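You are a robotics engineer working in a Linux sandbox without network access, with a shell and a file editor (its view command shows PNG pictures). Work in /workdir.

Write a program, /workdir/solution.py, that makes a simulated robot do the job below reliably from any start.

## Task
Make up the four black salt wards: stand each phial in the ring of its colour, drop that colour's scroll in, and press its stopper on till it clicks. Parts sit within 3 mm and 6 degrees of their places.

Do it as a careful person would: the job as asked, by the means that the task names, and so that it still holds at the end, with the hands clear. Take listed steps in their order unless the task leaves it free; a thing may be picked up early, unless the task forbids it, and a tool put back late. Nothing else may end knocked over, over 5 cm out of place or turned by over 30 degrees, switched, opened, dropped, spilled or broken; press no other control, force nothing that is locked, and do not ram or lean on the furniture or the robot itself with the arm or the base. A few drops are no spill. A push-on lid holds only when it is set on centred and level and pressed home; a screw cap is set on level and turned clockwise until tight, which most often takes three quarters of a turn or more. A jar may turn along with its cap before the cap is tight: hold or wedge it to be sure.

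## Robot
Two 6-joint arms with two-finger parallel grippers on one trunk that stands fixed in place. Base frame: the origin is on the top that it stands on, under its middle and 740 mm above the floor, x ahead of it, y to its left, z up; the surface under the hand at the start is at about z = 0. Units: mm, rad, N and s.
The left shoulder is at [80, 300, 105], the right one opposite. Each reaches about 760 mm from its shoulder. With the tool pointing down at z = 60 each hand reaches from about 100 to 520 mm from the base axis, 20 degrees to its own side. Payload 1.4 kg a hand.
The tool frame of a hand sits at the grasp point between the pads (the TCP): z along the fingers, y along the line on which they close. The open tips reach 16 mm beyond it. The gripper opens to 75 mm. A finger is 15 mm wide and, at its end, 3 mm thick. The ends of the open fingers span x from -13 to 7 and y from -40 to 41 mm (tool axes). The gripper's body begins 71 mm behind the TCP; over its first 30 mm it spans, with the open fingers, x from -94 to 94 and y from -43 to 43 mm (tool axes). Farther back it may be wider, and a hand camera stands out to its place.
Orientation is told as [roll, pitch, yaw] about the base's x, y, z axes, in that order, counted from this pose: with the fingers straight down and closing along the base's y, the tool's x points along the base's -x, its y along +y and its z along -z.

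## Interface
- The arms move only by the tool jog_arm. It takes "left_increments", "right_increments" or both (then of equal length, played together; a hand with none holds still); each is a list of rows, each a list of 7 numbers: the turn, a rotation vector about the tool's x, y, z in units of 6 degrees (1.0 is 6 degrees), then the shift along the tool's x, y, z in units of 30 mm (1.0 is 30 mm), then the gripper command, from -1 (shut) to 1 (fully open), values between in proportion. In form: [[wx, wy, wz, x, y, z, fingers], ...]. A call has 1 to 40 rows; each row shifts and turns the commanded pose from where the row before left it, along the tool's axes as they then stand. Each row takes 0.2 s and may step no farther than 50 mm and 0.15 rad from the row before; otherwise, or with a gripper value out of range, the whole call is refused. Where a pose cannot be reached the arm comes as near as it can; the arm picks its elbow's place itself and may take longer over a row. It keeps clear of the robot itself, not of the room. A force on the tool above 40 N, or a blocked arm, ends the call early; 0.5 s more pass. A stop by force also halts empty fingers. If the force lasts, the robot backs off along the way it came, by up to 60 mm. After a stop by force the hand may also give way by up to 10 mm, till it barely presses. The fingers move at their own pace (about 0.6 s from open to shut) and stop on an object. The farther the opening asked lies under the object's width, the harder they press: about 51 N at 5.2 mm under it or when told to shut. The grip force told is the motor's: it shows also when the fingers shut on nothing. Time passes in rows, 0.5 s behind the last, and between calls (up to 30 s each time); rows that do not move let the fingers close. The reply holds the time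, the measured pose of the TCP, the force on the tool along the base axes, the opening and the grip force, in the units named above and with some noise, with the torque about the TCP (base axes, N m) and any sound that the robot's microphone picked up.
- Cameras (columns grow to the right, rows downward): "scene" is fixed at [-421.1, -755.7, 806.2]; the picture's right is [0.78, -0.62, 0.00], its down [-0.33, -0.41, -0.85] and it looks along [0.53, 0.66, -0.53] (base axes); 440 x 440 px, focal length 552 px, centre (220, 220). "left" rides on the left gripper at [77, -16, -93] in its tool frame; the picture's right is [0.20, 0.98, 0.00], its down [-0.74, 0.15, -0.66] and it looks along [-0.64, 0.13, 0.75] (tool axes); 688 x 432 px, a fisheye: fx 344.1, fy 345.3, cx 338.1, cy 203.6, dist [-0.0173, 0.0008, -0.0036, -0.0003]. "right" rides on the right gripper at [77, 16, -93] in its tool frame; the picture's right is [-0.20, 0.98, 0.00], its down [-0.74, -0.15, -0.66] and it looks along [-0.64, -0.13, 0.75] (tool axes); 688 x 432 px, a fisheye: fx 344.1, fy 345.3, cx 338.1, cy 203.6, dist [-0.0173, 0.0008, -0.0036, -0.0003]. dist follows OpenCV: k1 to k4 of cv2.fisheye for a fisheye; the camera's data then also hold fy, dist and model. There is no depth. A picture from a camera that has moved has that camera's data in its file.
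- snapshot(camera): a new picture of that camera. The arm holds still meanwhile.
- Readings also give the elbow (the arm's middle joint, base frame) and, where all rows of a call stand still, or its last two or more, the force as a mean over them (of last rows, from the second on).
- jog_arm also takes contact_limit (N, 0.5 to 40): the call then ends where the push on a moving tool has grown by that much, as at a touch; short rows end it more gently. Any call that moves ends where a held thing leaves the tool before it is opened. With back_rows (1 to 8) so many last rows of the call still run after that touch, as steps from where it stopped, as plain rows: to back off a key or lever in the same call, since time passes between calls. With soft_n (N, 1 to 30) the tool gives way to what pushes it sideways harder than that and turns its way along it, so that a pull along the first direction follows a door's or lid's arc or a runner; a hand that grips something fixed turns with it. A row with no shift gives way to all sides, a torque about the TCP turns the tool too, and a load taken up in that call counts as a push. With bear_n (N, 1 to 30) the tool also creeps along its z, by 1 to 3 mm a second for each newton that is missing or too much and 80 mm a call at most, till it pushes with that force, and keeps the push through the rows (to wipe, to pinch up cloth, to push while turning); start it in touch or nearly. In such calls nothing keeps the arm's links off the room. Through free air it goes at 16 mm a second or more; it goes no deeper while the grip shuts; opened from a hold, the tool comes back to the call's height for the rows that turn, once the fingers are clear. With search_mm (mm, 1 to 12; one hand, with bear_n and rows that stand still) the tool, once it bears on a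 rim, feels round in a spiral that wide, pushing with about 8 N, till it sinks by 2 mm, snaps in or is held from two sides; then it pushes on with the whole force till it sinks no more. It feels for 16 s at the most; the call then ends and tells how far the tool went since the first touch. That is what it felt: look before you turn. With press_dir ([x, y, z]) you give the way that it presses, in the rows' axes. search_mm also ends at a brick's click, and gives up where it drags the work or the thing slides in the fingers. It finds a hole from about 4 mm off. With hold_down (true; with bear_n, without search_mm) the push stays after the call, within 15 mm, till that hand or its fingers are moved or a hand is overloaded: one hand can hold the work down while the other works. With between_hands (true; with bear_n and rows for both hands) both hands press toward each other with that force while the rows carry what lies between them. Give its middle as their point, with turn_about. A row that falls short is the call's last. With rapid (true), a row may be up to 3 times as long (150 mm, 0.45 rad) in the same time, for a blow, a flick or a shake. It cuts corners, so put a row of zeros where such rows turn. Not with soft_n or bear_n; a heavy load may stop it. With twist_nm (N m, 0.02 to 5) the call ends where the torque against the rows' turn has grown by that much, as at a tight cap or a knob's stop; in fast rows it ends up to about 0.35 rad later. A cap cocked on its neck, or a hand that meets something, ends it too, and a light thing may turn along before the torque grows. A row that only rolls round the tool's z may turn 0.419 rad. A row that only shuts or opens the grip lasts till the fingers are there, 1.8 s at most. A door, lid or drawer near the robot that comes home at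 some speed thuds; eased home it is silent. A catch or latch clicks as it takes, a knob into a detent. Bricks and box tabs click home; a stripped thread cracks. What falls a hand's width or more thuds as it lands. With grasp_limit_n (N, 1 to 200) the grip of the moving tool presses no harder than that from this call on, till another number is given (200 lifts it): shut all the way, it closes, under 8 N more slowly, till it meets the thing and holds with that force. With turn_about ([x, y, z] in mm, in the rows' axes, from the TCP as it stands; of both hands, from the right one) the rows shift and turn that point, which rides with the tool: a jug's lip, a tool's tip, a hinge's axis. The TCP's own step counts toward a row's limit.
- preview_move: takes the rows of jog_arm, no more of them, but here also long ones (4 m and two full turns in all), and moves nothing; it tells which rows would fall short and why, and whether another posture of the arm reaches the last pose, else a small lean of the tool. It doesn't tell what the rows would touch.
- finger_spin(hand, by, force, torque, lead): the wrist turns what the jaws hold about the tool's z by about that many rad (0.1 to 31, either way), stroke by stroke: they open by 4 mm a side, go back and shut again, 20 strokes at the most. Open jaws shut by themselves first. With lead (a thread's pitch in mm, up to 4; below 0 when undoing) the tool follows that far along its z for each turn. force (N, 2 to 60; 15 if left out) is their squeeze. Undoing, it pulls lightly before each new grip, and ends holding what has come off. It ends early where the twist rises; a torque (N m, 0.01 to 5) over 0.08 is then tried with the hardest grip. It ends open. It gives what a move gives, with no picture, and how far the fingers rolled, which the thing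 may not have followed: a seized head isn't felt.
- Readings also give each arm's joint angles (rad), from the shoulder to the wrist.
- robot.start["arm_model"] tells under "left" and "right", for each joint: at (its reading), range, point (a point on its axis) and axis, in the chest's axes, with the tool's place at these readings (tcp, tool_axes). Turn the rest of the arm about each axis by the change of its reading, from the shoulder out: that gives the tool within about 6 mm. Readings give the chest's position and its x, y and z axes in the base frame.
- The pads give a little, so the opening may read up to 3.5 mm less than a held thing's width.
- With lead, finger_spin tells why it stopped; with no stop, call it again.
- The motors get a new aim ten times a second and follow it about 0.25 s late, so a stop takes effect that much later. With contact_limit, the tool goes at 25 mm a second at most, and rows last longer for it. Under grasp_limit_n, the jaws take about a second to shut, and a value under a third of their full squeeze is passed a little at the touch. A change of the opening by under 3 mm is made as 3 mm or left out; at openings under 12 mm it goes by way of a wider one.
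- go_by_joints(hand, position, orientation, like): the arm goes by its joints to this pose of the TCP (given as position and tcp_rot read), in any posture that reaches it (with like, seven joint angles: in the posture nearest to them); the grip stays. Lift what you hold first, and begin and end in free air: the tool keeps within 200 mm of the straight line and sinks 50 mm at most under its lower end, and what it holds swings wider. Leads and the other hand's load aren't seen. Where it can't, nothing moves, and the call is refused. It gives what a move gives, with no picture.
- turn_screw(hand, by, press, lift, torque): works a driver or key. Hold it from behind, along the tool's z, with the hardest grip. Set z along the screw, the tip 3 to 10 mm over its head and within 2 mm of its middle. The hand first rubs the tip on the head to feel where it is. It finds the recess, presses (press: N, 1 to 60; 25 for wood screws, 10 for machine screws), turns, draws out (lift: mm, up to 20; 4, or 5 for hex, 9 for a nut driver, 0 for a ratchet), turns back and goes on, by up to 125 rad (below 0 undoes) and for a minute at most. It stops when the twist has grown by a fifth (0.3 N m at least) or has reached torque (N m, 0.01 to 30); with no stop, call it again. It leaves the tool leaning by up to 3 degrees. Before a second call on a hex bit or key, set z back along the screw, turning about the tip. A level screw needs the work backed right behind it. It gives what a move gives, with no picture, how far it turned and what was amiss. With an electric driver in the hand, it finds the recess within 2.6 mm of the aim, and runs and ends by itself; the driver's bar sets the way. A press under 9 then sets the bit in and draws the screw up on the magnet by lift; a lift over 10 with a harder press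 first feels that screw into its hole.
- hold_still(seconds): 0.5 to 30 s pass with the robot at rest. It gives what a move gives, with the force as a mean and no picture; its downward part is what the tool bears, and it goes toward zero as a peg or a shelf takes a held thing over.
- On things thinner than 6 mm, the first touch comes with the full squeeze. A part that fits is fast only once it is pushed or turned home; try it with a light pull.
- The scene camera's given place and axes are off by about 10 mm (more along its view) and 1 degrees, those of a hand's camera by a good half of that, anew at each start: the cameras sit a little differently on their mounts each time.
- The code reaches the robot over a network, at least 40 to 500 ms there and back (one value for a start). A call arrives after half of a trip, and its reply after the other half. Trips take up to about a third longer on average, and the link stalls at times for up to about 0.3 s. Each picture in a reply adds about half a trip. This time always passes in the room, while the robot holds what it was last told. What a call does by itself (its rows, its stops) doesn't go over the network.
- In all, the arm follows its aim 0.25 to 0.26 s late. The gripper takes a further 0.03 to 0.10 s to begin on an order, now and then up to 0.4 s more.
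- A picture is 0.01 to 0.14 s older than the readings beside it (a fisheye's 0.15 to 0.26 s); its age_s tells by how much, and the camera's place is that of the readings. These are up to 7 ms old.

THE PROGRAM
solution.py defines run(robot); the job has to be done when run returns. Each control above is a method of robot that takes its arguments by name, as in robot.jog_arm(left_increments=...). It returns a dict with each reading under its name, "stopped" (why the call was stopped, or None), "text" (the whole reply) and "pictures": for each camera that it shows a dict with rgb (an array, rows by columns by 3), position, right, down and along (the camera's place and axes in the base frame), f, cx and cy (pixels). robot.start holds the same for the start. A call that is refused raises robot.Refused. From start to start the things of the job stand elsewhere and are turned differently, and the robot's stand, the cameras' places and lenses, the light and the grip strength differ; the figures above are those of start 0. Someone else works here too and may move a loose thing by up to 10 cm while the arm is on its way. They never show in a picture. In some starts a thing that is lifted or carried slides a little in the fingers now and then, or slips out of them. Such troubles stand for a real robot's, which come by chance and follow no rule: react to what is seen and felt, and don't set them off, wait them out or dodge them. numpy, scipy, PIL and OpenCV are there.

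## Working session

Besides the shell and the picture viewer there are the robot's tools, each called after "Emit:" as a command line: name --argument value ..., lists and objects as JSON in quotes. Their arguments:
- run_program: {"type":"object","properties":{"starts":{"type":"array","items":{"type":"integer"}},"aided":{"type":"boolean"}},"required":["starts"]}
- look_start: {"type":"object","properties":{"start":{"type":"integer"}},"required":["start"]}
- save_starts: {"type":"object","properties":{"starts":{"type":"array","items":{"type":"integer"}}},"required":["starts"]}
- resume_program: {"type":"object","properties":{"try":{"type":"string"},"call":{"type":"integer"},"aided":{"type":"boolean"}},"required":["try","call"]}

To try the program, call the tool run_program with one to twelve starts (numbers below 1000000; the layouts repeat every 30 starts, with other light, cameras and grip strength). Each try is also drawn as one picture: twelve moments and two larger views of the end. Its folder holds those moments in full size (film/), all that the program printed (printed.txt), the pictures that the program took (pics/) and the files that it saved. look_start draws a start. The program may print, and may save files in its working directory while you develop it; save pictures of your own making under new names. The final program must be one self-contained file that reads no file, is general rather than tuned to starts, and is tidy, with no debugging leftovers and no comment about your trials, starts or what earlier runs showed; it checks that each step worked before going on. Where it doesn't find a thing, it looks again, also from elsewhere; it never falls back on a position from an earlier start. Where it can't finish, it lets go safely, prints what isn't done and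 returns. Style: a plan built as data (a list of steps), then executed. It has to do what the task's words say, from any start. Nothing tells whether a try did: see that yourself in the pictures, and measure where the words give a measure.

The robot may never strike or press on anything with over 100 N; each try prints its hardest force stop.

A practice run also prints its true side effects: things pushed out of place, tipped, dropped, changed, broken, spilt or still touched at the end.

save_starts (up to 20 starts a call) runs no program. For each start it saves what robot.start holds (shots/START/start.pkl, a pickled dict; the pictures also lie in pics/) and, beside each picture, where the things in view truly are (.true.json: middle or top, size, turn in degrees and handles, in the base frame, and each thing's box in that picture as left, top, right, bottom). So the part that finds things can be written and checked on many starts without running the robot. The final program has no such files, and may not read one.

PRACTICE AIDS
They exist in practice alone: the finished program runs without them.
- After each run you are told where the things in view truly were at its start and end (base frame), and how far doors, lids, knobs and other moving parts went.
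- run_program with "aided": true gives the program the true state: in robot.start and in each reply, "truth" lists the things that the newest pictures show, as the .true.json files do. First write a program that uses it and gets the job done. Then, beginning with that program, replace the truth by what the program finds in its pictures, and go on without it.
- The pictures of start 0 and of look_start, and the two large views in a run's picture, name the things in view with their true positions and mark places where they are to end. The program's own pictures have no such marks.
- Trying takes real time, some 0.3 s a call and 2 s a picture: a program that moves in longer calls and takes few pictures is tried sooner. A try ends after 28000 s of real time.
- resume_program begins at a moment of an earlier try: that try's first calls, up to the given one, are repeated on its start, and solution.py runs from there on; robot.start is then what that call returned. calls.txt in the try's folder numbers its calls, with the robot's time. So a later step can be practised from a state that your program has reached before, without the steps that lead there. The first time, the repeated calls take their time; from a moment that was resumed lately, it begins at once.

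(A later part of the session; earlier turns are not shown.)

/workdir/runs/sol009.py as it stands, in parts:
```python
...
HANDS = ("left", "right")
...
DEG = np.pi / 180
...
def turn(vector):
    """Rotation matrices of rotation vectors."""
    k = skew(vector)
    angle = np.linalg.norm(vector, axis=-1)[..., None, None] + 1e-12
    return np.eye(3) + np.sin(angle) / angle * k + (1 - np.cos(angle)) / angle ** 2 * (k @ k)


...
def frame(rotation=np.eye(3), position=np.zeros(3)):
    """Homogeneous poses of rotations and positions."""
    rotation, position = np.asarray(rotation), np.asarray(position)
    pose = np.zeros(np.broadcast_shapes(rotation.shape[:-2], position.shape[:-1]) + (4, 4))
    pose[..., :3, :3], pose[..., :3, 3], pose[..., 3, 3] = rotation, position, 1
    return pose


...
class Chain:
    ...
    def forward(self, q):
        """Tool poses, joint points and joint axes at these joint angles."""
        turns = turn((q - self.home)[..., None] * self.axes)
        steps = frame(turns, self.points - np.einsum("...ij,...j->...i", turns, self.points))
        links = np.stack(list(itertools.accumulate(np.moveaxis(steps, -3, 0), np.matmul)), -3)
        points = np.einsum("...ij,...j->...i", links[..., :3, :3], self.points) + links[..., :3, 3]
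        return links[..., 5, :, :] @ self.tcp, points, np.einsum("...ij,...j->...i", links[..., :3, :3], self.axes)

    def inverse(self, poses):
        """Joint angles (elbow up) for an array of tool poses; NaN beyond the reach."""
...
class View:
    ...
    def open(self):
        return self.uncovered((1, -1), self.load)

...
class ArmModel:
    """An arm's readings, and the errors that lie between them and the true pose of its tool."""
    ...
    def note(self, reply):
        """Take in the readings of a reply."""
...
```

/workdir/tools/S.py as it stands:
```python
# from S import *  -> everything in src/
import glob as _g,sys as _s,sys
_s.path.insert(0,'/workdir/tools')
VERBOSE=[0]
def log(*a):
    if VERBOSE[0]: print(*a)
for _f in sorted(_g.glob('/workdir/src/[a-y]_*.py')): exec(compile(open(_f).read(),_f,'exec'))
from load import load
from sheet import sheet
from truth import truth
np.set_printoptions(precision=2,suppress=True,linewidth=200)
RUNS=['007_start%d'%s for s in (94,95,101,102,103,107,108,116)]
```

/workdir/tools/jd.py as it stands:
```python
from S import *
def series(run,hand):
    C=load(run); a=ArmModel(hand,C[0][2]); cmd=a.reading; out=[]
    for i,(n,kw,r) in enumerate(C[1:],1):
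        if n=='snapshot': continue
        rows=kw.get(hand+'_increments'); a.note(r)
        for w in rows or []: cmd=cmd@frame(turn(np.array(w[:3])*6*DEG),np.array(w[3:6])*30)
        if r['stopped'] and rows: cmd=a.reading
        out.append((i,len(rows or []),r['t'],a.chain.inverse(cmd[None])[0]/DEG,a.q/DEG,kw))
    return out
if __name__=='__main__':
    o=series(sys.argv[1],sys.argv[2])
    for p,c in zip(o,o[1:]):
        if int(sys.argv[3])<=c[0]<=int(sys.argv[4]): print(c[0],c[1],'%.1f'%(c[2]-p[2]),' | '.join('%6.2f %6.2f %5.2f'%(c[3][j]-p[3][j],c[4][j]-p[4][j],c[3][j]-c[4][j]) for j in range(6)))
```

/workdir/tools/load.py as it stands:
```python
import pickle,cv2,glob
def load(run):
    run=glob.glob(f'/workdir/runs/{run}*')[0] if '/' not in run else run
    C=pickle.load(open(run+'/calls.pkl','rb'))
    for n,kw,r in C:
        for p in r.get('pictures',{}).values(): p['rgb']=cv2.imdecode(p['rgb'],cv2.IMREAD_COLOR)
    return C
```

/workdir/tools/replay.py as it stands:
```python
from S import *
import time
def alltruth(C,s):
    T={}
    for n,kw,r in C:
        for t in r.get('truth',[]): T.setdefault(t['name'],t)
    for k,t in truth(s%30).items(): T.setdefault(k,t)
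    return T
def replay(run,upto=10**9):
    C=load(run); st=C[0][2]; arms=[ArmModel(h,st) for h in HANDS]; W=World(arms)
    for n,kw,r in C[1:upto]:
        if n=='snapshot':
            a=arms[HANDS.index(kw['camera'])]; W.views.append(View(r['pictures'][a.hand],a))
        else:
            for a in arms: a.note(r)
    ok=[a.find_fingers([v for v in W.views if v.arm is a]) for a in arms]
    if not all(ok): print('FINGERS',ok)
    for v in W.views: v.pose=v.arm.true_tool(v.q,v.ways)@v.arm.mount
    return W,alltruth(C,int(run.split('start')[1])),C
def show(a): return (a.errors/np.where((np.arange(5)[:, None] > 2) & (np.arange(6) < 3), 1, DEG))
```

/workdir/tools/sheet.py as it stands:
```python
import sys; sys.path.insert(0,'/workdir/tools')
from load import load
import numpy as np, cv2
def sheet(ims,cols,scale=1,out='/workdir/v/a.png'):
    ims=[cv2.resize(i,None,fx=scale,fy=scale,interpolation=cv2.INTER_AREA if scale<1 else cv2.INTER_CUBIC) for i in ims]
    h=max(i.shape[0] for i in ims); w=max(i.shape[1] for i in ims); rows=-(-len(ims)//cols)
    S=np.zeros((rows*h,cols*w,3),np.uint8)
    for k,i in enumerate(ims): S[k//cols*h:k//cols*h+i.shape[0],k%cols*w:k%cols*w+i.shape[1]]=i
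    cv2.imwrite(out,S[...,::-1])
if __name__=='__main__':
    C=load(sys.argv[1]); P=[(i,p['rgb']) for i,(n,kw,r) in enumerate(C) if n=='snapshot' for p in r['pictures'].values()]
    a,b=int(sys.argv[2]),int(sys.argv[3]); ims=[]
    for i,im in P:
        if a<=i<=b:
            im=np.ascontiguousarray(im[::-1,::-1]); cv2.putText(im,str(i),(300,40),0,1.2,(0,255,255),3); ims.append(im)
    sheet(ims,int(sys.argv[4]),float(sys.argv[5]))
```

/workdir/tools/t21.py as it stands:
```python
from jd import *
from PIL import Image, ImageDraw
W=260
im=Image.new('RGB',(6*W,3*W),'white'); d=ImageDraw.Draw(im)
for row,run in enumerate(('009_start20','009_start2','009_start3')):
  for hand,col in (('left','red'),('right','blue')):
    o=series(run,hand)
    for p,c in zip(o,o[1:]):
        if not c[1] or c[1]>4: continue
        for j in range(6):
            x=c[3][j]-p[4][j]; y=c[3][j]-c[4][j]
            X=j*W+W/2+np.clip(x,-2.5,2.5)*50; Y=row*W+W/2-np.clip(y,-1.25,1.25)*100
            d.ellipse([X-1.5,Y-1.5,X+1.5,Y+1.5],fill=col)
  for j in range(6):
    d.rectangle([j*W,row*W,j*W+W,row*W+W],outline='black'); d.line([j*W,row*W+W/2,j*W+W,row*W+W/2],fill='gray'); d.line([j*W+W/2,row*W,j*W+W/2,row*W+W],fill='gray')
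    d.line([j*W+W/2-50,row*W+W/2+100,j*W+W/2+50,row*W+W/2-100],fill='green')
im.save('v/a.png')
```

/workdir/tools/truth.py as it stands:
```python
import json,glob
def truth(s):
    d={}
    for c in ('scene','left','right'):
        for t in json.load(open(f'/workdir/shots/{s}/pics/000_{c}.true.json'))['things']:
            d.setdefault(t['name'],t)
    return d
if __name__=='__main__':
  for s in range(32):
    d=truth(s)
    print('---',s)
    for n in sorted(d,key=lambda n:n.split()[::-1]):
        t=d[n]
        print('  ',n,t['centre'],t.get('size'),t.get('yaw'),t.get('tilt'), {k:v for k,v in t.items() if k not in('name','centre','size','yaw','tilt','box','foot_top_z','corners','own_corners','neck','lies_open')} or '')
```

View /workdir/v/a.png

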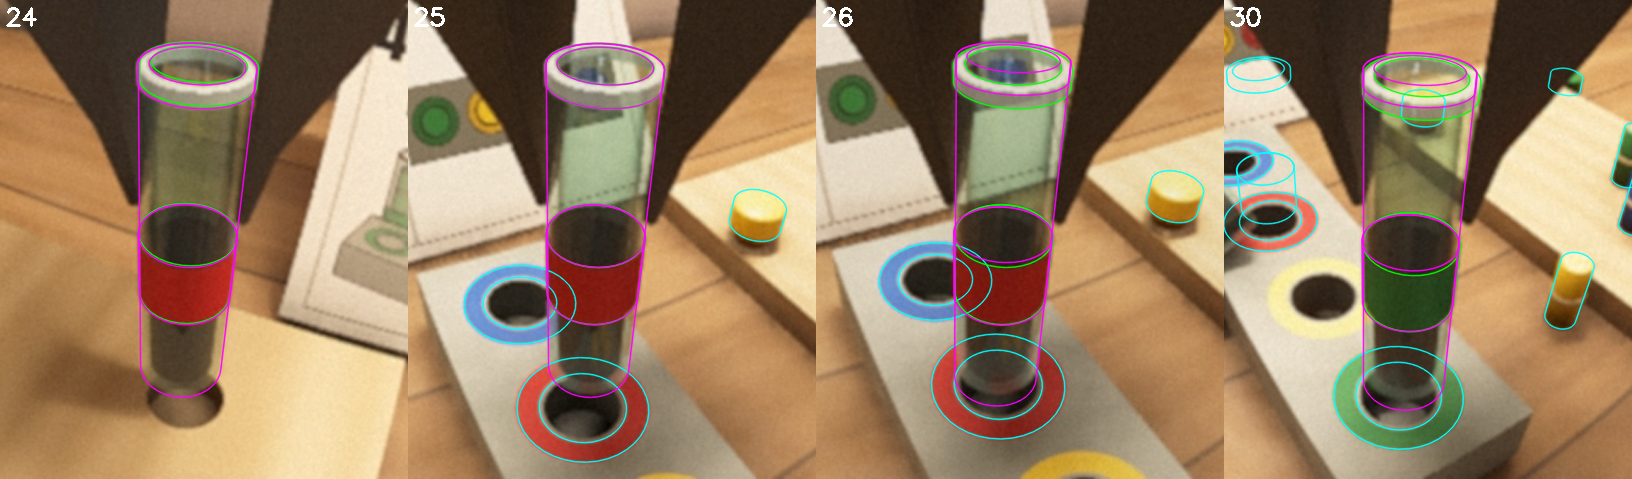

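```bash
cd /workdir && python3 tools/t21.py
```

```text
(no output)
```

View /workdir/v/a.png

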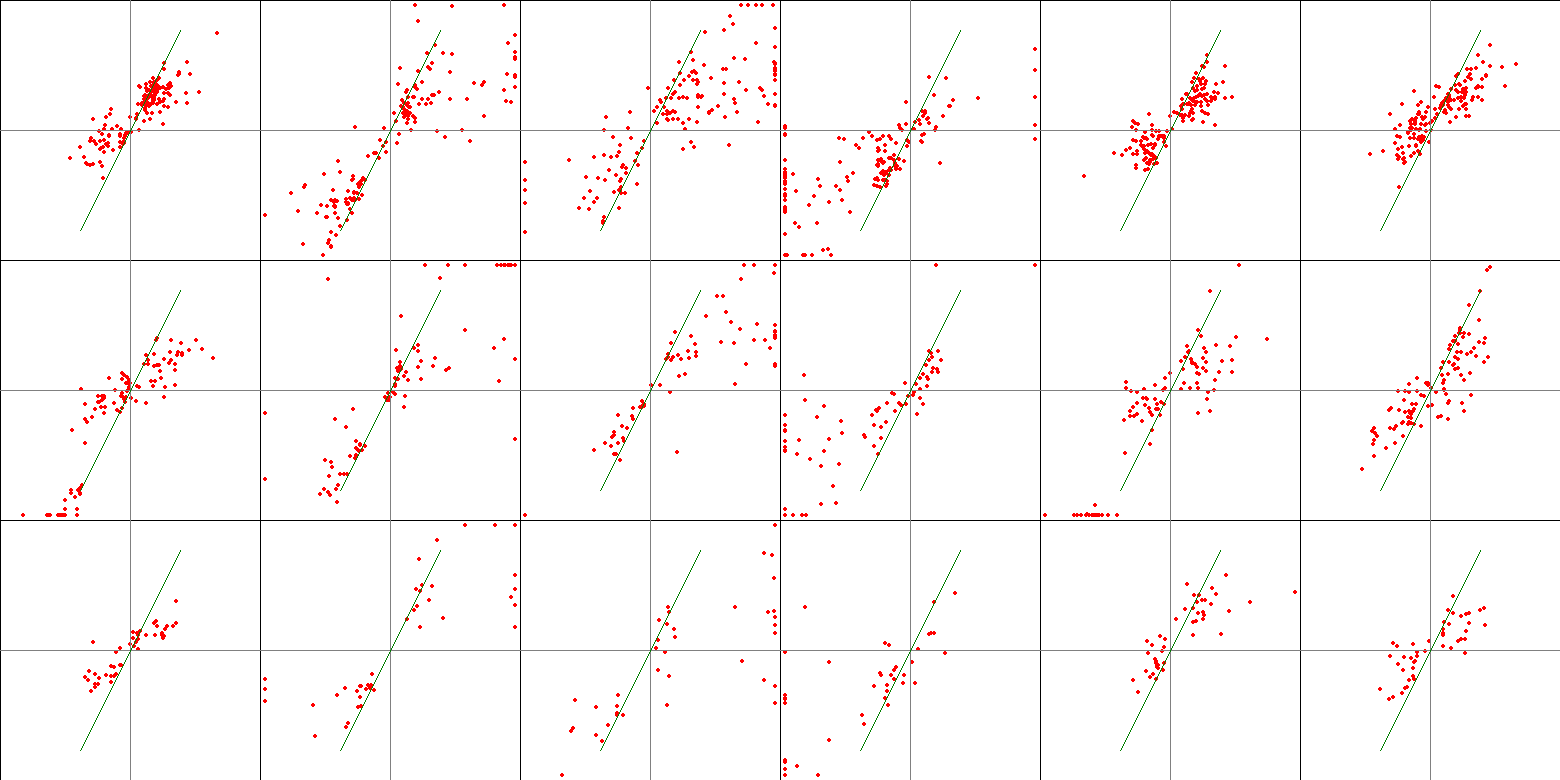

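```bash
cd /workdir && cat > tools/t22.py <<'E'
from S import *
for run in ('009_start20','009_start2','009_start3'):
  C=load(run)
  for hand in HANDS:
    a=ArmModel(hand,C[0][2]); cmd=a.reading; L=[];T=[]
    for i,(n,kw,r) in enumerate(C[1:],1):
        if n=='snapshot': continue
        rows=kw.get(hand+'_increments'); a.note(r)
        for w in rows or []: cmd=cmd@frame(turn(np.array(w[:3])*6*DEG),np.array(w[3:6])*30)
        if r['stopped'] and rows: cmd=a.reading; continue
        if not rows: continue
        tool,p,ax=a.chain.forward(a.q)
        F=np.array(r[hand+'_contact_force']); M=np.array(r[hand+'_ft_torque'])
        T.append((np.cross(ax,tool[:3,3]-p)/1000)@F+ax@M); L.append(a.chain.inverse(cmd[None])[0]-a.q)
    L=np.array(L);T=np.array(T)
    if len(L)<20: continue
    print(run,hand,len(L))
    for j in range(6):
        A=np.column_stack([L[:,j],np.ones(len(L))]); k,*_=np.linalg.lstsq(A,-T[:,j],rcond=None)
        print('  J',j+1,'k %.1f off %.2f  res %.2f  maxlag %.2f'%(k[0],k[1],(A@k+T[:,j]).std(),np.abs(L[:,j]).max()/DEG))
print(C[40][2]['text'])
E
python3 tools/t22.py
```

```text
009_start20 left 196
  J 1 k 5.9 off -0.03  res 0.18  maxlag 0.97
  J 2 k 19.8 off 0.08  res 0.47  maxlag 2.32
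  J 3 k 38.9 off -0.05  res 0.37  maxlag 1.91
  J 4 k -6.4 off -0.06  res 0.21  maxlag 2.23
  J 5 k -2.8 off 0.01  res 0.09  maxlag 0.75
  J 6 k 1.4 off -0.00  res 0.03  maxlag 0.85
009_start2 left 139
  J 1 k 1.5 off 0.02  res 0.17  maxlag 2.40
  J 2 k 10.8 off 0.10  res 1.11  maxlag 5.94
  J 3 k 13.9 off 0.39  res 0.97  maxlag 5.89
  J 4 k -1.4 off -0.00  res 0.17  maxlag 5.23
  J 5 k -0.2 off -0.02  res 0.10  maxlag 4.46
  J 6 k 1.7 off 0.00  res 0.04  maxlag 1.45
009_start3 left 66
  J 1 k 17.2 off 0.04  res 0.20  maxlag 0.54
  J 2 k 67.0 off 0.11  res 0.61  maxlag 4.40
  J 3 k 59.8 off 0.26  res 0.48  maxlag 2.96
  J 4 k 3.0 off 0.04  res 0.19  maxlag 2.72
  J 5 k 3.2 off -0.02  res 0.10  maxlag 0.75
  J 6 k 1.3 off 0.01  res 0.03  maxlag 0.54
t: 48.1
left_position: [232.7, 55.2, 168.3]
left_tcp_rot: [0.005, -0.166, -0.954]
left_contact_force: [0.0, -0.2, -0.2]
left_ft_torque: [-0.01, 0.0, 0.04]
left_gripper_width: 74.9
left_grip_force: 0.1
left_joint angles: [0.96, 0.134, 0.0, 1.494, 1.349, 1.576, 0.003]
left_elbow: [92.1, 255.1, 367.0]
right_position: [166.7, -406.0, 231.5]
right_tcp_rot: [0.008, -0.449, -0.799]
right_contact_force: [0.4, 0.0, 0.0]
right_ft_torque: [-0.01, -0.01, 0.0]
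right_gripper_width: 74.9
right_grip_force: 0.0
right_joint angles: [-0.789, -0.574, 0.0, 1.794, 1.473, 1.567, 0.009]
right_elbow: [-26.8, -212.0, 327.1]
left joints allow a turn about the tool's z of: [2.094, -2.094]
chest position: [-0.0, -0.0, 104.9]
chest axes: [[1.0, 0.0, 0.0], [0.0, 1.0, 0.0], [0.0, 0.0, 1.0]]
```

```bash
cd /workdir && cat >> tools/t22.py <<'E'
    
for run in ('009_start2','009_start3','009_start20'):
    C=load(run); hand='left'
    a=ArmModel(hand,C[0][2]); cmd=a.reading
    for i,(n,kw,r) in enumerate(C[1:],1):
        if n=='snapshot': continue
        rows=kw.get(hand+'_increments'); a.note(r)
        for w in rows or []: cmd=cmd@frame(turn(np.array(w[:3])*6*DEG),np.array(w[3:6])*30)
        if r['stopped'] and rows: cmd=a.reading; print('stopped',i); continue
        if not rows: continue
        tool,p,ax=a.chain.forward(a.q)
        F=np.array(r[hand+'_contact_force']); M=np.array(r[hand+'_ft_torque'])
        T=(np.cross(ax,tool[:3,3]-p)/1000)@F+ax@M; L=(a.chain.inverse(cmd[None])[0]-a.q)
        if abs(L).max()>1.8*DEG: print(run,i,'F',F,'M',M,'T',T,'lag',L/DEG)
E
python3 tools/t22.py | grep '^009.* F '
```

```text
009_start2 64 F [-1.2  0.9  7.3] M [ 0.01  0.17 -0.03] T [-0.   -1.94 -1.85 -0.04 -0.03 -0.01] lag [ 0.25  0.22  1.79 -2.18  0.38  0.16]
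009_start2 65 F [-3.7  2.  14.3] M [ 0.02  0.21 -0.07] T [ 0.16 -3.9  -3.52  0.02 -0.1  -0.02] lag [-0.17  2.34  2.62 -2.95 -0.09 -0.27]
009_start2 66 F [-3.6  3.4 14.8] M [ 0.03  0.22 -0.03] T [-0.26 -4.16 -3.61  0.02  0.12 -0.04] lag [-0.18  3.31  3.17 -1.63  0.6  -0.29]
009_start2 67 F [-5.5  2.3 17.6] M [0.08 0.27 0.02] T [ 0.29 -4.97 -4.3   0.01 -0.15  0.08] lag [-0.06  3.41  3.6  -1.4   0.99 -0.79]
009_start2 68 F [-3.7  1.5 17.3] M [0.1  0.33 0.  ] T [ 0.24 -4.89 -4.72 -0.45 -0.13  0.06] lag [ 0.27  3.46  3.7  -0.1   1.31 -0.38]
009_start2 162 F [-0.8  0.1 13.1] M [ 0.03  0.15 -0.01] T [ 0.15 -3.49 -3.63 -0.34  0.02  0.01] lag [-0.03  2.59  2.71 -2.26 -0.21  0.7 ]
009_start2 163 F [-1.5  3.2 18.1] M [ 0.05  0.17 -0.03] T [-0.36 -4.87 -4.43  0.09  0.36 -0.13] lag [ 0.03  3.28  3.53 -3.16 -1.15  0.85]
009_start2 164 F [-1.6  2.3 18.9] M [0.06 0.17 0.  ] T [-0.17 -5.08 -4.85 -0.12  0.27 -0.06] lag [ 0.5   3.98  3.48 -3.21 -1.62  0.99]
009_start2 165 F [-1.9  3.3 20.5] M [ 0.1   0.15 -0.01] T [-0.32 -5.52 -5.11  0.01  0.43 -0.12] lag [ 0.52  4.24  3.6  -3.29 -1.91  1.2 ]
009_start2 166 F [-0.4 -0.8  0. ] M [ 0.02  0.03 -0.01] T [ 0.26  0.04 -0.04 -0.04 -0.15  0.01] lag [ 0.5   4.43  3.91 -4.15 -2.59  1.23]
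009_start2 167 F [ 0.6  0.  -0.7] M [-0.02  0.03 -0.02] T [-0.1   0.2   0.14 -0.04  0.02 -0.01] lag [-2.4   3.93 -5.25  3.96 -2.96 -1.45]
009_start2 169 F [-0.4 -0.3  0.2] M [-0.01  0.03  0.  ] T [ 0.19 -0.08 -0.12 -0.06 -0.1   0.03] lag [-1.6   2.79 -3.6   4.12 -4.38 -0.25]
009_start2 171 F [-0.2  0.2  0.5] M [-0.01 -0.03 -0.02] T [ 0.07 -0.2  -0.1   0.   -0.   -0.02] lag [-1.67  2.72 -3.75  4.57 -4.39  0.52]
009_start2 172 F [ 0.   0.  -0.1] M [ 0.   -0.01 -0.01] T [ 0.01  0.04  0.03  0.    0.   -0.01] lag [-1.63  2.68 -4.19  5.04 -4.37  0.56]
009_start2 173 F [-0.2  1.  -0.3] M [ 0.03  0.01 -0.03] T [-0.02  0.2   0.43  0.29  0.   -0.04] lag [-1.59  2.38 -4.11  4.85 -4.46  0.62]
009_start2 174 F [-0.5  0.8  0.3] M [ 0.    0.01 -0.03] T [ 0.12 -0.07  0.18  0.2  -0.06 -0.02] lag [-1.43  2.3  -4.    4.59 -4.27  0.57]
009_start2 175 F [ 0.4 -0.4  0.1] M [0.   0.03 0.01] T [-0.12 -0.05 -0.17 -0.11  0.02  0.01] lag [-1.44  2.28 -4.07  4.82 -4.32  0.07]
009_start2 176 F [-1.1  0.3 -0.2] M [-0.03  0.01 -0.04] T [ 0.43  0.08  0.22  0.13 -0.19  0.02] lag [-1.43  2.3  -4.11  5.23 -4.3   0.53]
009_start2 177 F [-0.8  0.1  0.2] M [0.03 0.   0.02] T [ 0.28 -0.03  0.07  0.09 -0.1   0.04] lag [-1.36  2.41 -3.65  4.53 -4.12  0.49]
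009_start2 178 F [-0.8  1.4  0.7] M [ 0.   -0.02  0.  ] T [ 0.14 -0.19  0.27  0.32 -0.03  0.  ] lag [-1.37  2.36 -4.12  4.93 -4.26  0.49]
009_start2 179 F [0.3 1.5 0.2] M [ 0.01 -0.02 -0.01] T [-0.3   0.01  0.36  0.31  0.14 -0.05] lag [-1.35  2.14 -3.94  4.68 -4.24  0.49]
009_start2 180 F [-0.5  0.  -0.1] M [-0.04  0.02  0.  ] T [ 0.2   0.02  0.04  0.01 -0.11  0.04] lag [-1.3   2.21 -4.    4.81 -3.82  0.54]
009_start2 181 F [ 0.   0.  -0.4] M [ 0.03 -0.01  0.01] T [-0.01  0.18  0.15  0.05  0.02 -0.  ] lag [-1.3   2.21 -4.    4.81 -3.82  0.57]
009_start2 182 F [-0.2  0.7  0.4] M [-0.01  0.    0.03] T [-0.04 -0.12  0.09  0.13  0.02  0.03] lag [-1.3   2.21 -4.    4.81 -3.82  0.6 ]
009_start2 183 F [-0.1  0.7  0. ] M [ 0.01 -0.02  0.03] T [-0.08  0.05  0.22  0.17  0.05  0.01] lag [-1.34  2.18 -3.96  4.8  -3.84  0.57]
009_start2 184 F [ 0.5  0.2 -0.4] M [-0.01  0.03  0.  ] T [-0.22  0.16  0.14  0.04  0.05 -0.01] lag [-1.48  1.11 -4.01  4.33 -3.93  0.46]
009_start2 186 F [ 0.7 -0.9  1.6] M [0.   0.   0.03] T [ 0.09 -0.39 -0.74 -0.37 -0.04  0.04] lag [-1.32  4.83 -4.56  3.93 -1.79 -0.62]
009_start2 188 F [-0.9  0.4 -0.4] M [0.03 0.01 0.03] T [0.01 0.09 0.36 0.28 0.   0.02] lag [-1.1   5.82 -5.64  4.6  -1.46 -0.41]
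009_start2 189 F [-0.7  0.8  0. ] M [0.02 0.03 0.  ] T [-0.09 -0.01  0.25  0.28  0.05 -0.01] lag [-1.07  5.94 -5.89  4.82 -1.43 -0.11]
009_start2 190 F [ 0.1  1.1 -0.7] M [ 0.   -0.02  0.01] T [-0.31  0.16  0.32  0.15  0.17 -0.04] lag [-1.19  5.59 -5.56  4.62 -1.56 -0.58]
009_start2 191 F [-0.2  0.2 -1.5] M [-0.02 -0.04  0.02] T [-0.04  0.37  0.5   0.13  0.02  0.02] lag [-1.03  5.64 -5.66  4.96 -1.51 -0.46]
009_start2 192 F [-0.3  0.1 -0.1] M [ 0.04 -0.05  0.  ] T [ 0.02 -0.01  0.08  0.06  0.04 -0.02] lag [-1.    5.65 -5.88  5.04 -1.47 -0.26]
009_start2 193 F [-0.8 -0.2 -0.8] M [-0.02  0.    0.  ] T [ 0.18  0.19  0.36  0.18 -0.12  0.04] lag [-1.04  5.53 -5.29  4.31 -1.44 -0.5 ]
009_start2 195 F [-0.2  1.2 -0.3] M [0.01 0.02 0.01] T [-0.29  0.07  0.3   0.24  0.15 -0.03] lag [-1.31  5.53 -5.42  4.54 -1.78 -0.27]
009_start2 196 F [-0.4  0.1 -0.5] M [-0.03 -0.04  0.03] T [ 0.01  0.07  0.2   0.08 -0.01  0.04] lag [-1.19  5.64 -5.73  4.87 -1.66 -0.66]
009_start2 197 F [-0.9  0.6 -0.3] M [ 0.01 -0.01  0.  ] T [-0.01  0.04  0.33  0.27  0.02 -0.01] lag [-1.    5.61 -5.74  4.9  -1.24 -0.15]
009_start2 198 F [-1.  -0.7  0.1] M [ 0.   -0.03  0.  ] T [ 0.34 -0.07  0.04  0.07 -0.17  0.04] lag [-1.03  5.44 -5.61  4.82 -1.45 -0.36]
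009_start2 199 F [-1.4  0.4 -0.7] M [-0.01  0.    0.01] T [ 0.11  0.13  0.52  0.37 -0.07  0.03] lag [-0.98  5.75 -5.86  5.01 -1.36 -0.38]
009_start2 200 F [-0.1  0.4  0. ] M [0.   0.04 0.  ] T [-0.09  0.02  0.1   0.1   0.03 -0.  ] lag [-0.95  5.69 -5.73  4.91 -1.42 -0.21]
009_start3 72 F [-1.8  3.1  9. ] M [ 0.05  0.05 -0.01] T [-0.52 -3.65 -2.    0.24  0.24 -0.07] lag [ 0.18  2.91  1.6  -1.94 -0.13  0.54]
009_start3 73 F [-2.5  2.9 12.4] M [ 0.06  0.23 -0.03] T [-0.25 -4.9  -2.86  0.23  0.06 -0.02] lag [ 0.11  3.48  2.42 -2.69  0.29  0.36]
009_start3 74 F [-2.5  3.7 13.8] M [ 0.08  0.22 -0.03] T [-0.51 -5.47 -3.2   0.24  0.18 -0.06] lag [ 0.04  4.04  2.19 -2.61 -0.27  0.06]
009_start3 75 F [-2.1  4.1 15.4] M [ 0.11  0.24 -0.02] T [-0.76 -6.09 -3.71  0.12  0.29 -0.08] lag [ 0.06  4.4   2.27 -2.72 -0.29  0.37]
009_start3 106 F [-2.5  3.2 10.6] M [ 0.03  0.15 -0.02] T [-0.02 -3.48 -2.35  0.22  0.   -0.  ] lag [ 0.15  2.8   2.29 -1.12  0.75 -0.2 ]
009_start3 107 F [-2.1  2.8 13.7] M [ 0.1   0.16 -0.04] T [-0.02 -4.46 -3.49 -0.14  0.06 -0.05] lag [ 0.08  3.65  2.52 -1.16  0.62  0.34]
009_start3 108 F [-3.2  3.  16.1] M [ 0.12  0.13 -0.02] T [ 0.21 -5.29 -4.1  -0.17 -0.   -0.02] lag [-0.37  3.8   2.96 -1.4   0.11  0.26]
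009_start3 109 F [-3.6  2.5 14.8] M [0.13 0.17 0.  ] T [ 0.42 -4.91 -3.77 -0.18 -0.14  0.04] lag [-0.32  4.14  2.63  0.43  0.31 -0.26]
009_start20 75 F [-2.7  2.3 13.2] M [0.19 0.06 0.01] T [ 0.02 -3.3  -2.82  0.35 -0.02  0.  ] lag [-0.11  2.32  1.91 -2.23  0.05 -0.19]
009_start20 104 F [-0.6  0.5  7.8] M [ 0.09  0.06 -0.02] T [-0.02 -2.69 -2.04 -0.11  0.01 -0.03] lag [ 0.25  0.85  1.9  -2.01  0.15  0.21]
009_start20 135 F [-0.4  1.4  9.8] M [0.21 0.13 0.04] T [-0.18 -1.94 -2.42  0.02  0.13 -0.01] lag [ 0.28  1.09  1.68 -1.86  0.31  0.35]
009_start20 161 F [-1.2  1.2  9. ] M [0.13 0.07 0.04] T [-0.12 -2.64 -2.09  0.09  0.05  0.02] lag [ 0.35  1.24  1.74 -1.84 -0.3   0.11]
```

```bash
cd /workdir && cat > tools/t23.py <<'E'
from S import *
import collections,re
n=collections.Counter()
for run in ('009_start2','009_start3','009_start20'):
    C=load(run)
    for i,(nm,kw,r) in enumerate(C[1:],1):
        for l in r['text'].splitlines():
            if not re.match(r'(t|left_\w+|right_\w+|left_joint angles|right_joint angles|chest \w+|\w+ joints allow.*):',l): n[re.sub(r'[-\d.]+','#',l)[:300]]+=1; 
            if run=='009_start2' and i==166 and 'left' in l: print(l)
    if run=='009_start2': print(C[166][1], C[165][2]['left_position'],C[166][2]['left_position'],C[165][2]['t'],C[166][2]['t'])
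for k,v in n.items(): print(v,k)
E
python3 tools/t23.py
```

```text
left_position: [276.7, 101.1, 116.3]
left_tcp_rot: [-0.098, -0.426, 0.27]
left_contact_force: [-0.4, -0.8, 0.0]
left_mean force: [-0.08, 0.48, 0.07]
left_ft_torque: [0.02, 0.03, -0.01]
left_gripper_width: 42.8
left_grip_force: 0.0
left_joint angles: [0.801, -0.108, 0.0, 1.965, 0.981, 1.89, 1.0]
left_elbow: [54.0, 305.9, 367.7]
left hand out of reach, approached as far as the arm can: row 1 (row 1: the arm can't take that pose from this posture; short by 0.0 mm and 0.087 rad)
left joints allow a turn about the tool's z of: [3.316, -1.047]
{'left_increments': [[7.692513427895483e-17, -4.54233140984849e-16, -1.4788999428034963e-16, 0.0, 0.0, -5.921189464667501e-16, 0.15200000000000014]], 'grasp_limit_n': 200} [276.9, 98.1, 114.3] [276.7, 101.1, 116.3] 235.2 236.7
145 taken
50 left_mean force: [#, #, #]
50 right_mean force: [#, #, #]
1 left hand out of reach, approached as far as the arm can: row # (row #: the arm can't take that pose from this posture; short by # mm and # rad)
210 head pan, tilt: [#, #]
```

```bash
cd /workdir && cat tools/post.py tools/ov.py tools/sheet.py; grep -n "drop\|press\|view" runs/009_start20/log.txt | tail -32 | cut -c1-150
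```

```text
# post.py RUN : replay a run's own solution.py on its recorded replies; dump per-look state to RUN/looks.pkl
import sys,pickle,glob,os,numpy as np
sys.path.insert(0,'/workdir/tools')
from load import load
run=glob.glob(f'/workdir/runs/{sys.argv[1]}')[0]; C=load(run)
src=open(sys.argv[2] if len(sys.argv)>2 else '/workdir/solution.py').read(); G={}; exec(compile(src,'sol','exec'),G)
class End(BaseException): pass
class Fake:
    start=C[0][2]; i=0; Refused=KeyError
    def __getattr__(s,name):
        def f(**kw):
            s.i+=1
            if s.i>=len(C) or C[s.i][0]!=name: raise End
            return C[s.i][2]
        return f
F=Fake(); G['log']=lambda *a:None
class Rec(G['Recorder']):
    def _slim(s,r): return None
    def save(s): pass
G['Recorder']=Rec; L=[]; look=G['Job'].look
def spy(s,arm,*a):
    before=arm.load
    try: return look(s,arm,*a)
    finally:
        v=s.world.views[-1]; d=lambda t:t and (t.kind,t.colour,t.state.copy())
        L.append(dict(call=F.i,view=len(s.world.views)-1,hand=arm.hand,pose=v.pose,mount=arm.mount,width=arm.width,before=d(before),load=d(arm.load),things=[d(t) for t in s.world.things.values()]))
G['Job'].look=spy
try: G['run'](F)
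except End: print('ended at',F.i,len(C))
pickle.dump(L,open(run+'/looks.pkl','wb'))
# ov.py RUN view[,view..] [cols] [scale] [crop x0,y0,x1,y1] : pictures with the estimates drawn in
from S import *
import pickle,glob
def ov(run,views,k=1.0,crop=None,draw=True):
    run=glob.glob(f'/workdir/runs/{run}')[0]; C=load(run); L=pickle.load(open(run+'/looks.pkl','rb')); ims=[]
    for l in L:
        if l['view'] not in views: continue
        p=C[l['call']][2]['pictures'][l['hand']]; lens=Lens(p); im=cv2.resize(p['rgb'],None,fx=k,fy=k,interpolation=cv2.INTER_CUBIC); P=l['pose']; tool=P@np.linalg.inv(l['mount'])
        mk=lambda d:Thing(d[0],d[1],d[2][:3],d[2][3:])
        items=[(mk(d),(0,255,255)) for d in l['things']]+[(mk(l[n]).carried(tool),c) for n,c in(('before',(0,255,0)),('load',(255,0,255))) if l[n]]
        for t,c in items if draw else ():
            if unit(t.centre-P[:3,3])@P[:3,2]<.4: continue
            for s in [s for pa in PATCHES[t.kind] for s in t.shapes(P[:3,3],pa)]+([t.silhouette(P[:3,3])] if c[0] and t.kind=='phial' else []):
                cv2.polylines(im,[np.int32(((lens.project((s-P[:3,3])@P[:3,:3])+.5)*k-.5)*16)],True,c,1,cv2.LINE_AA,4)
        im=im[::-1,::-1]
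        if crop: im=im[int(crop[1]*k):int(crop[3]*k),int(crop[0]*k):int(crop[2]*k)]
        im=np.ascontiguousarray(im); cv2.putText(im,str(l['view']),(5,25),0,.8,(255,255,255),2); ims.append(im)
    return ims
if __name__=='__main__':
    a=sys.argv; sheet(ov(a[1],eval(a[2]+','),float(a[4]) if len(a)>4 else 1,eval(a[5]) if len(a)>5 else None,len(a)<7),int(a[3]) if len(a)>3 else 2)
import sys; sys.path.insert(0,'/workdir/tools')
from load import load
import numpy as np, cv2
def sheet(ims,cols,scale=1,out='/workdir/v/a.png'):
    ims=[cv2.resize(i,None,fx=scale,fy=scale,interpolation=cv2.INTER_AREA if scale<1 else cv2.INTER_CUBIC) for i in ims]
    h=max(i.shape[0] for i in ims); w=max(i.shape[1] for i in ims); rows=-(-len(ims)//cols)
    S=np.zeros((rows*h,cols*w,3),np.uint8)
    for k,i in enumerate(ims): S[k//cols*h:k//cols*h+i.shape[0],k%cols*w:k%cols*w+i.shape[1]]=i
    cv2.imwrite(out,S[...,::-1])
if __name__=='__main__':
    C=load(sys.argv[1]); P=[(i,p['rgb']) for i,(n,kw,r) in enumerate(C) if n=='snapshot' for p in r['pictures'].values()]
    a,b=int(sys.argv[2]),int(sys.argv[3]); ims=[]
    for i,im in P:
        if a<=i<=b:
            im=np.ascontiguousarray(im[::-1,::-1]); cv2.putText(im,str(i),(300,40),0,1.2,(0,255,255),3); ims.append(im)
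    sheet(ims,int(sys.argv[4]),float(sys.argv[5]))
130:   view 38 yph:0 [-0.01 -0.01 -0.01  0.    0.02 -0.  ]
136:   view 39  [0. 0. 0. 0. 0. 0.]
139:   view 40 rst:2 gst:1 yri:1 ysc:6 gsc:2 bsc:1 [ 0.06  0.02 -0.01 -0.03 -0.02 -0.01]
144:   view 41 rst:1 gst:1 yri:2 ysc:2 gsc:1 bsc:1 [ 0.    0.05  0.01 -0.03  0.09  0.03]
157:   view 42 rst:1 gst:1 yri:1 ysc:1 gsc:2 bsc:3 yph:0 [-0.02 -0.01 -0.01 -0.    0.01  0.  ]
159:drop red 165
162:   view 43 rst:2 rsc:2 gst:1 bst:1 ysc:4 gsc:4 bsc:3 [ 0.05  0.    0.01 -0.04  0.1  -0.06]
173:   view 44 rst:1 gst:1 ysc:6 gsc:4 bsc:2 [ 0.06 -0.   -0.   -0.01  0.03 -0.05]
176:   view 45 rst:1 rri:1 gst:1 ysc:1 gsc:1 bsc:1 rph:2 yph:1 [ 0.01  0.   -0.02 -0.03  0.04 -0.01]
181:   view 46 rst:1 rri:1 gst:1 gsc:1 bsc:2 rph:1 yph:1 [ 0.02  0.03 -0.01 -0.01  0.06 -0.04]
186:   view 47 rst:0 rri:0 gst:2 gsc:2 bsc:3 yph:0 [-0.01 -0.01 -0.   -0.   -0.02  0.02]
187:drop green 188
190:   view 48 rst:1 gst:2 bst:1 ysc:2 gsc:2 [-0.03  0.01 -0.03 -0.05  0.03 -0.02]
200:   view 49 rst:1 gst:2 bst:1 yst:2 ysc:2 bsc:1 [ 0.04 -0.   -0.03 -0.08  0.02  0.  ]
203:   view 50 rst:1 gst:1 ysc:1 bsc:2 gph:1 [ 0.    0.   -0.02 -0.04  0.04 -0.01]
212:   view 51 rst:1 gst:1 gri:1 ysc:2 bsc:1 gph:1 [-0.07 -0.03 -0.02  0.   -0.05  0.01]
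221:   view 52 rst:1 gst:1 gri:2 ysc:1 bsc:2 gph:1 [-0.02 -0.02 -0.02 -0.   -0.01 -0.01]
222:drop blue 218
225:   view 53 rst:1 gst:1 bst:1 yst:2 ysc:2 bsc:2 [ 0.03 -0.02 -0.03 -0.03  0.05 -0.  ]
234:   view 54 rst:1 gst:1 bst:1 yst:3 ysc:2 [ 0.   -0.02 -0.03 -0.06  0.01 -0.02]
238:   view 55 gst:1 ysc:1 rph:1 yph:0 [-0.    0.01  0.   -0.   -0.01  0.03]
247:   view 56 gst:1 ysc:1 rph:2 gph:1 bph:1 yph:1 [-0.02  0.01  0.01  0.02  0.02  0.05]
254:   view 57 gst:1 ysc:0 rph:2 gph:1 bph:1 yph:1 [ 0.   -0.01 -0.    0.06 -0.03  0.01]
255:drop yellow 244
258:   view 58 rst:1 yst:2 ysc:2 [ 0.03  0.   -0.01 -0.02 -0.01  0.04]
272:   view 59 rst:1 yst:2 [ 0.   -0.03 -0.03 -0.03 -0.01  0.  ]
275:   view 60 rst:1 gst:1 yri:1 yph:1 [ 0.01 -0.   -0.   -0.01  0.03 -0.03]
284:   view 61 rst:1 gst:1 yri:0 yph:0 [-0.02  0.01 -0.01 -0.04  0.06  0.03]
288:   view 62 rst:1 gst:1 yri:1 [-0.02 -0.01 -0.    0.02 -0.01  0.  ]
289:press red 273
292:   view 63 gst:2 yst:1 [-0.01 -0.01 -0.01 -0.02  0.02  0.  ]
297:  File "solution.py", line 1454, in press
```

```bash
cd /workdir && python3 tools/post.py 009_start20 runs/sol009.py && python3 tools/ov.py 009_start20 46,47,51,52,56,57,61,62 4 1.2 170,0,520,380 nodraw
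```

```text
(no output)
```

View /workdir/v/a.png

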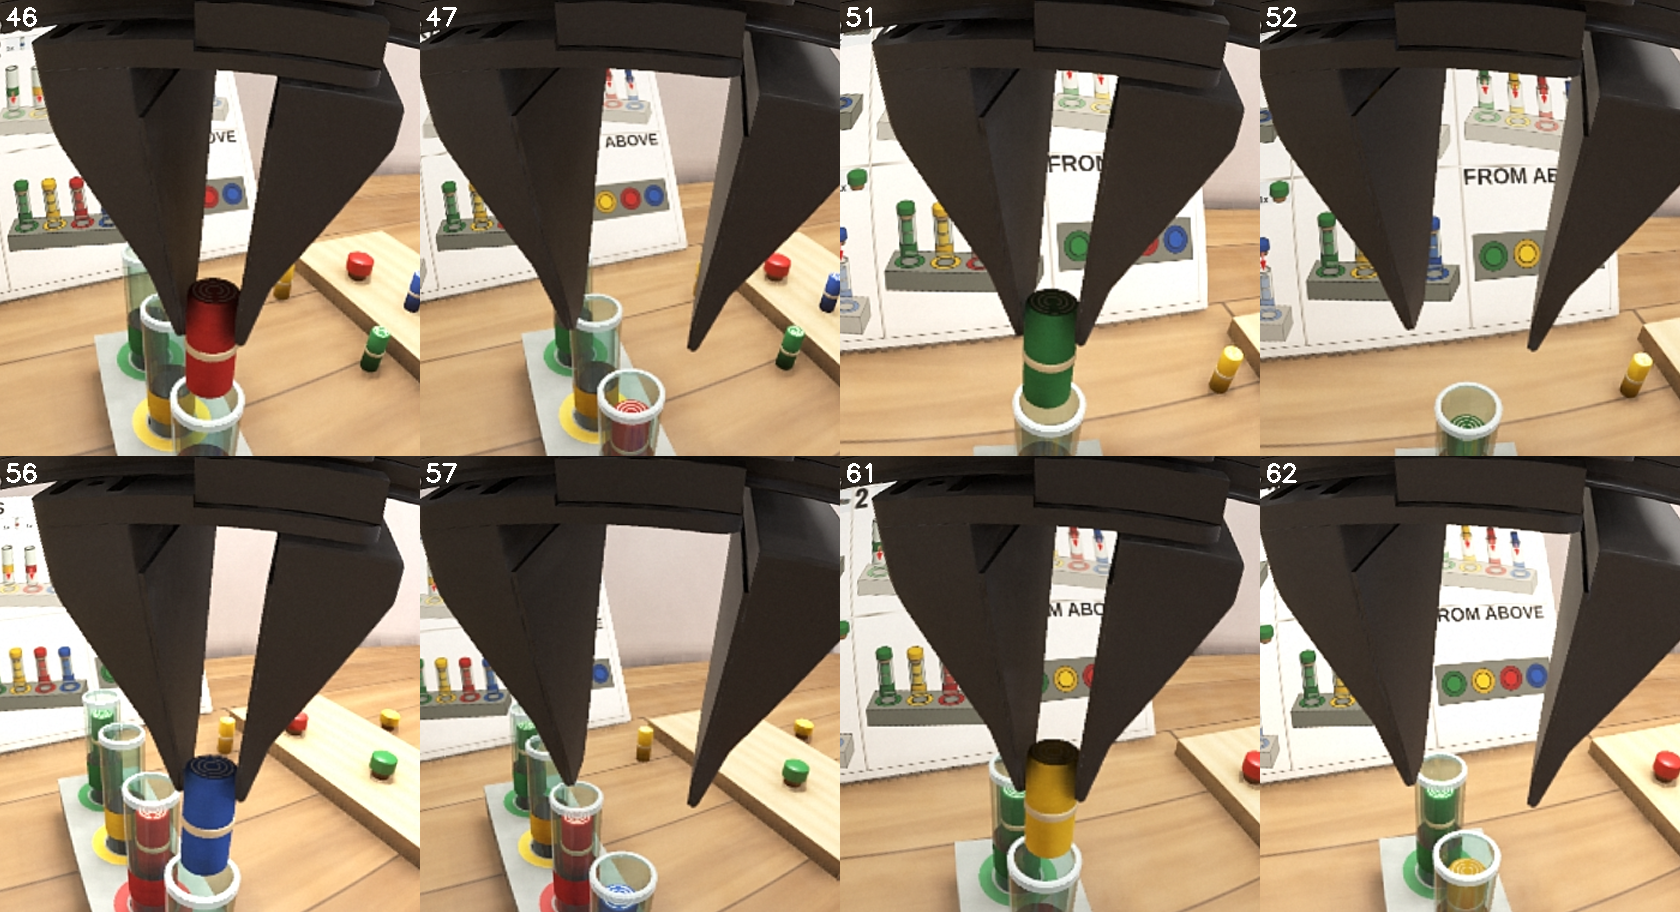

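```bash
cd /workdir && python3 - <<'E'
import json,glob
d=json.load(open(sorted(glob.glob('shots/3/pics/*scene*.true.json'))[0]))
d=d if isinstance(d,list) else d.get('things',d)
for t in (d if isinstance(d,list) else d.items()): print(str(t)[:170])
E
cat tools/truth.py tools/t12.py | head -60
```

```text
{'name': 'soapstone holder', 'centre': [368.0, 29.0, 16.0], 'size': [224.0, 68.0, 32.0], 'yaw': -2.0, 'tilt': 0, 'foot_top_z': [0.0, 32.0], 'box': [239, 232, 317, 288]}
{'name': 'green phial', 'centre': [392.0, 431.0, 54.0], 'size': [25.0, 25.0, 100.0], 'yaw': -90.0, 'tilt': 0, 'foot_top_z': [4.0, 104.0], 'box': [177, 179, 186, 207]}
{'name': 'green scroll', 'centre': [337.0, -164.0, 36.0], 'size': [16.0, 16.0, 36.0], 'yaw': 81.0, 'tilt': 0, 'foot_top_z': [18.0, 54.0], 'box': [339, 283, 348, 300]}
{'name': 'yellow phial', 'centre': [260.0, 431.0, 54.0], 'size': [25.0, 25.0, 100.0], 'yaw': -90.0, 'tilt': 0, 'foot_top_z': [4.0, 104.0], 'box': [143, 192, 154, 222]}
{'name': 'yellow scroll', 'centre': [296.0, -67.0, 18.0], 'size': [16.0, 16.0, 36.0], 'yaw': -18.0, 'tilt': 0, 'foot_top_z': [0.0, 36.0], 'box': [290, 279, 299, 295]}
{'name': 'red phial', 'centre': [458.0, 341.0, 54.0], 'size': [25.0, 25.0, 100.0], 'yaw': -90.0, 'tilt': 0, 'foot_top_z': [4.0, 104.0], 'box': [213, 180, 221, 208]}
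{'name': 'red scroll', 'centre': [226.0, -74.0, 18.0], 'size': [16.0, 16.0, 36.0], 'yaw': 86.0, 'tilt': 0, 'foot_top_z': [0.0, 36.0], 'box': [274, 296, 283, 313]}
{'name': 'blue phial', 'centre': [326.0, 341.0, 54.0], 'size': [25.0, 25.0, 100.0], 'yaw': -90.0, 'tilt': 0, 'foot_top_z': [4.0, 104.0], 'box': [180, 194, 190, 224]}
{'name': 'blue scroll', 'centre': [307.0, -132.0, 36.0], 'size': [16.0, 16.0, 36.0], 'yaw': -76.0, 'tilt': 0, 'foot_top_z': [18.0, 54.0], 'box': [319, 283, 328, 300]}
{'name': 'green stopper', 'centre': [456.0, -249.0, 12.0], 'size': [27.0, 27.0, 23.0], 'yaw': 2.0, 'tilt': 0, 'foot_top_z': [0.0, 23.0]}
{'name': 'yellow stopper', 'centre': [448.0, -98.0, 30.0], 'size': [27.0, 27.0, 23.0], 'yaw': -48.0, 'tilt': 0, 'foot_top_z': [18.0, 41.0], 'box': [335, 254, 347, 266]}
{'name': 'red stopper', 'centre': [359.0, -284.0, 12.0], 'size': [27.0, 27.0, 23.0], 'yaw': -49.0, 'tilt': 0, 'foot_top_z': [0.0, 23.0], 'box': [395, 315, 409, 330]}
{'name': 'blue stopper', 'centre': [302.0, -224.0, 30.0], 'size': [27.0, 27.0, 23.0], 'yaw': 25.0, 'tilt': 0, 'foot_top_z': [18.0, 41.0]}
{'name': 'phial board', 'centre': [360.0, 391.0, 9.0], 'size': [240.0, 290.0, 18.0], 'yaw': -90.0, 'tilt': 0, 'foot_top_z': [0.0, 18.0], 'box': [138, 187, 243, 251]}
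{'name': 'stopper board', 'centre': [360.0, -159.0, 9.0], 'size': [150.0, 290.0, 18.0], 'yaw': -90.0, 'tilt': 0, 'foot_top_z': [0.0, 18.0], 'box': [279, 252, 373, 347]}
{'name': 'ward set leaflet', 'centre': [617.0, 116.0, 133.0], 'size': [420.0, 193.0, 265.0], 'yaw': -90.0, 'tilt': 0, 'foot_top_z': [0.0, 265.0], 'box': [234, 117, 398, 2
import json,glob
def truth(s):
    d={}
    for c in ('scene','left','right'):
        for t in json.load(open(f'/workdir/shots/{s}/pics/000_{c}.true.json'))['things']:
            d.setdefault(t['name'],t)
    return d
if __name__=='__main__':
  for s in range(32):
    d=truth(s)
    print('---',s)
    for n in sorted(d,key=lambda n:n.split()[::-1]):
        t=d[n]
        print('  ',n,t['centre'],t.get('size'),t.get('yaw'),t.get('tilt'), {k:v for k,v in t.items() if k not in('name','centre','size','yaw','tilt','box','foot_top_z','corners','own_corners','neck','lies_open')} or '')
from replay import *
import pickle
def compare(W,T):
    P=[];Q=[];N=[]
    for (k,c),th in W.things.items():
        t=T.get(str(th))
        if t: P.append(th.centre-th.axis*{'stopper':2.5,'scroll':-.8}.get(k,0)); Q.append(t['centre']); N.append(th)
    R=[th.centre for (k,c),th in W.things.items() if k=='ring']
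    if len(R)==4: P.append(np.mean(R,0)-16*UP); Q.append(T['soapstone holder']['centre']); N.append('holder')
    P=np.array(P);Q=np.array(Q)
    f=lambda x:((P-[350,0,0])@turn(UP*x[2]/400).T+[350+x[0],x[1],0]-Q)
    x=least_squares(lambda x:f(x).ravel(),np.zeros(3),loss='cauchy').x
    return x,dict(zip(map(str,N),f(x)))
if __name__=='__main__':
  for run in sys.argv[1:] or RUNS:
    W,T,C=replay(run); t=time.time(); S=W.calibrate(); W.boxes=find_boards(W.views); W.leaflet=find_leaflet(W.views,W.boxes.values())
    t0=time.time(); keys=set(itertools.product(BODIES,COLOURS)); W.search(W.views,keys)
    t1=time.time(); W.refit(); W.refit(); S=W.sightings
    x,E=compare(W,T)
    print(run,'%.1fs %.1fs %.1fs'%(t0-t,t1-t0,time.time()-t1),len(S),'misfit',np.percentile([s.misfit for s in S],[50,90,100]),'gauge',x)
    for n,b in [*W.boxes.items(),('leaflet',W.leaflet)]:
        tt=T.get(n if n!='leaflet' else 'ward set leaflet')
        if b is None or not tt: print('   ',n,b is not None,bool(tt),end=';'); continue
        if n=='leaflet': print('    leaflet foot',(apply(b.pose,np.array([-20,0,-141.]))-tt['centre']+96.5*bearing((tt['yaw']+90)*DEG))[:2]+x[:2],end=' ')
        else: print('    ',n,b.pose[:2,3]-tt['centre'][:2]+x[:2],end=' ')
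        print('%.1f'%((np.arctan2(b.pose[1,0],b.pose[0,0])/DEG-tt['yaw']-90+90)%180-90),end=';')
    print()
    for k in sorted(keys):
        th=W.things.get(k); t=T.get(f'{k[1]} {k[0]}',{})
        if th is None: print('  MISSING',k,t); continue
        e=E.get(str(th),np.zeros(3)); tilt=np.degrees(np.arccos(th.axis[2]))
        if th.score<.7 or abs(e).max()>(2.5 if k[0]!="phial" else 6) or t.get('tilt') or tilt>3: print('  ',th,round(th.score,2),e.round(1),'n',sum(s.thing is th for s in S),'tilt %.0f'%tilt,t.get('tilt'))
```

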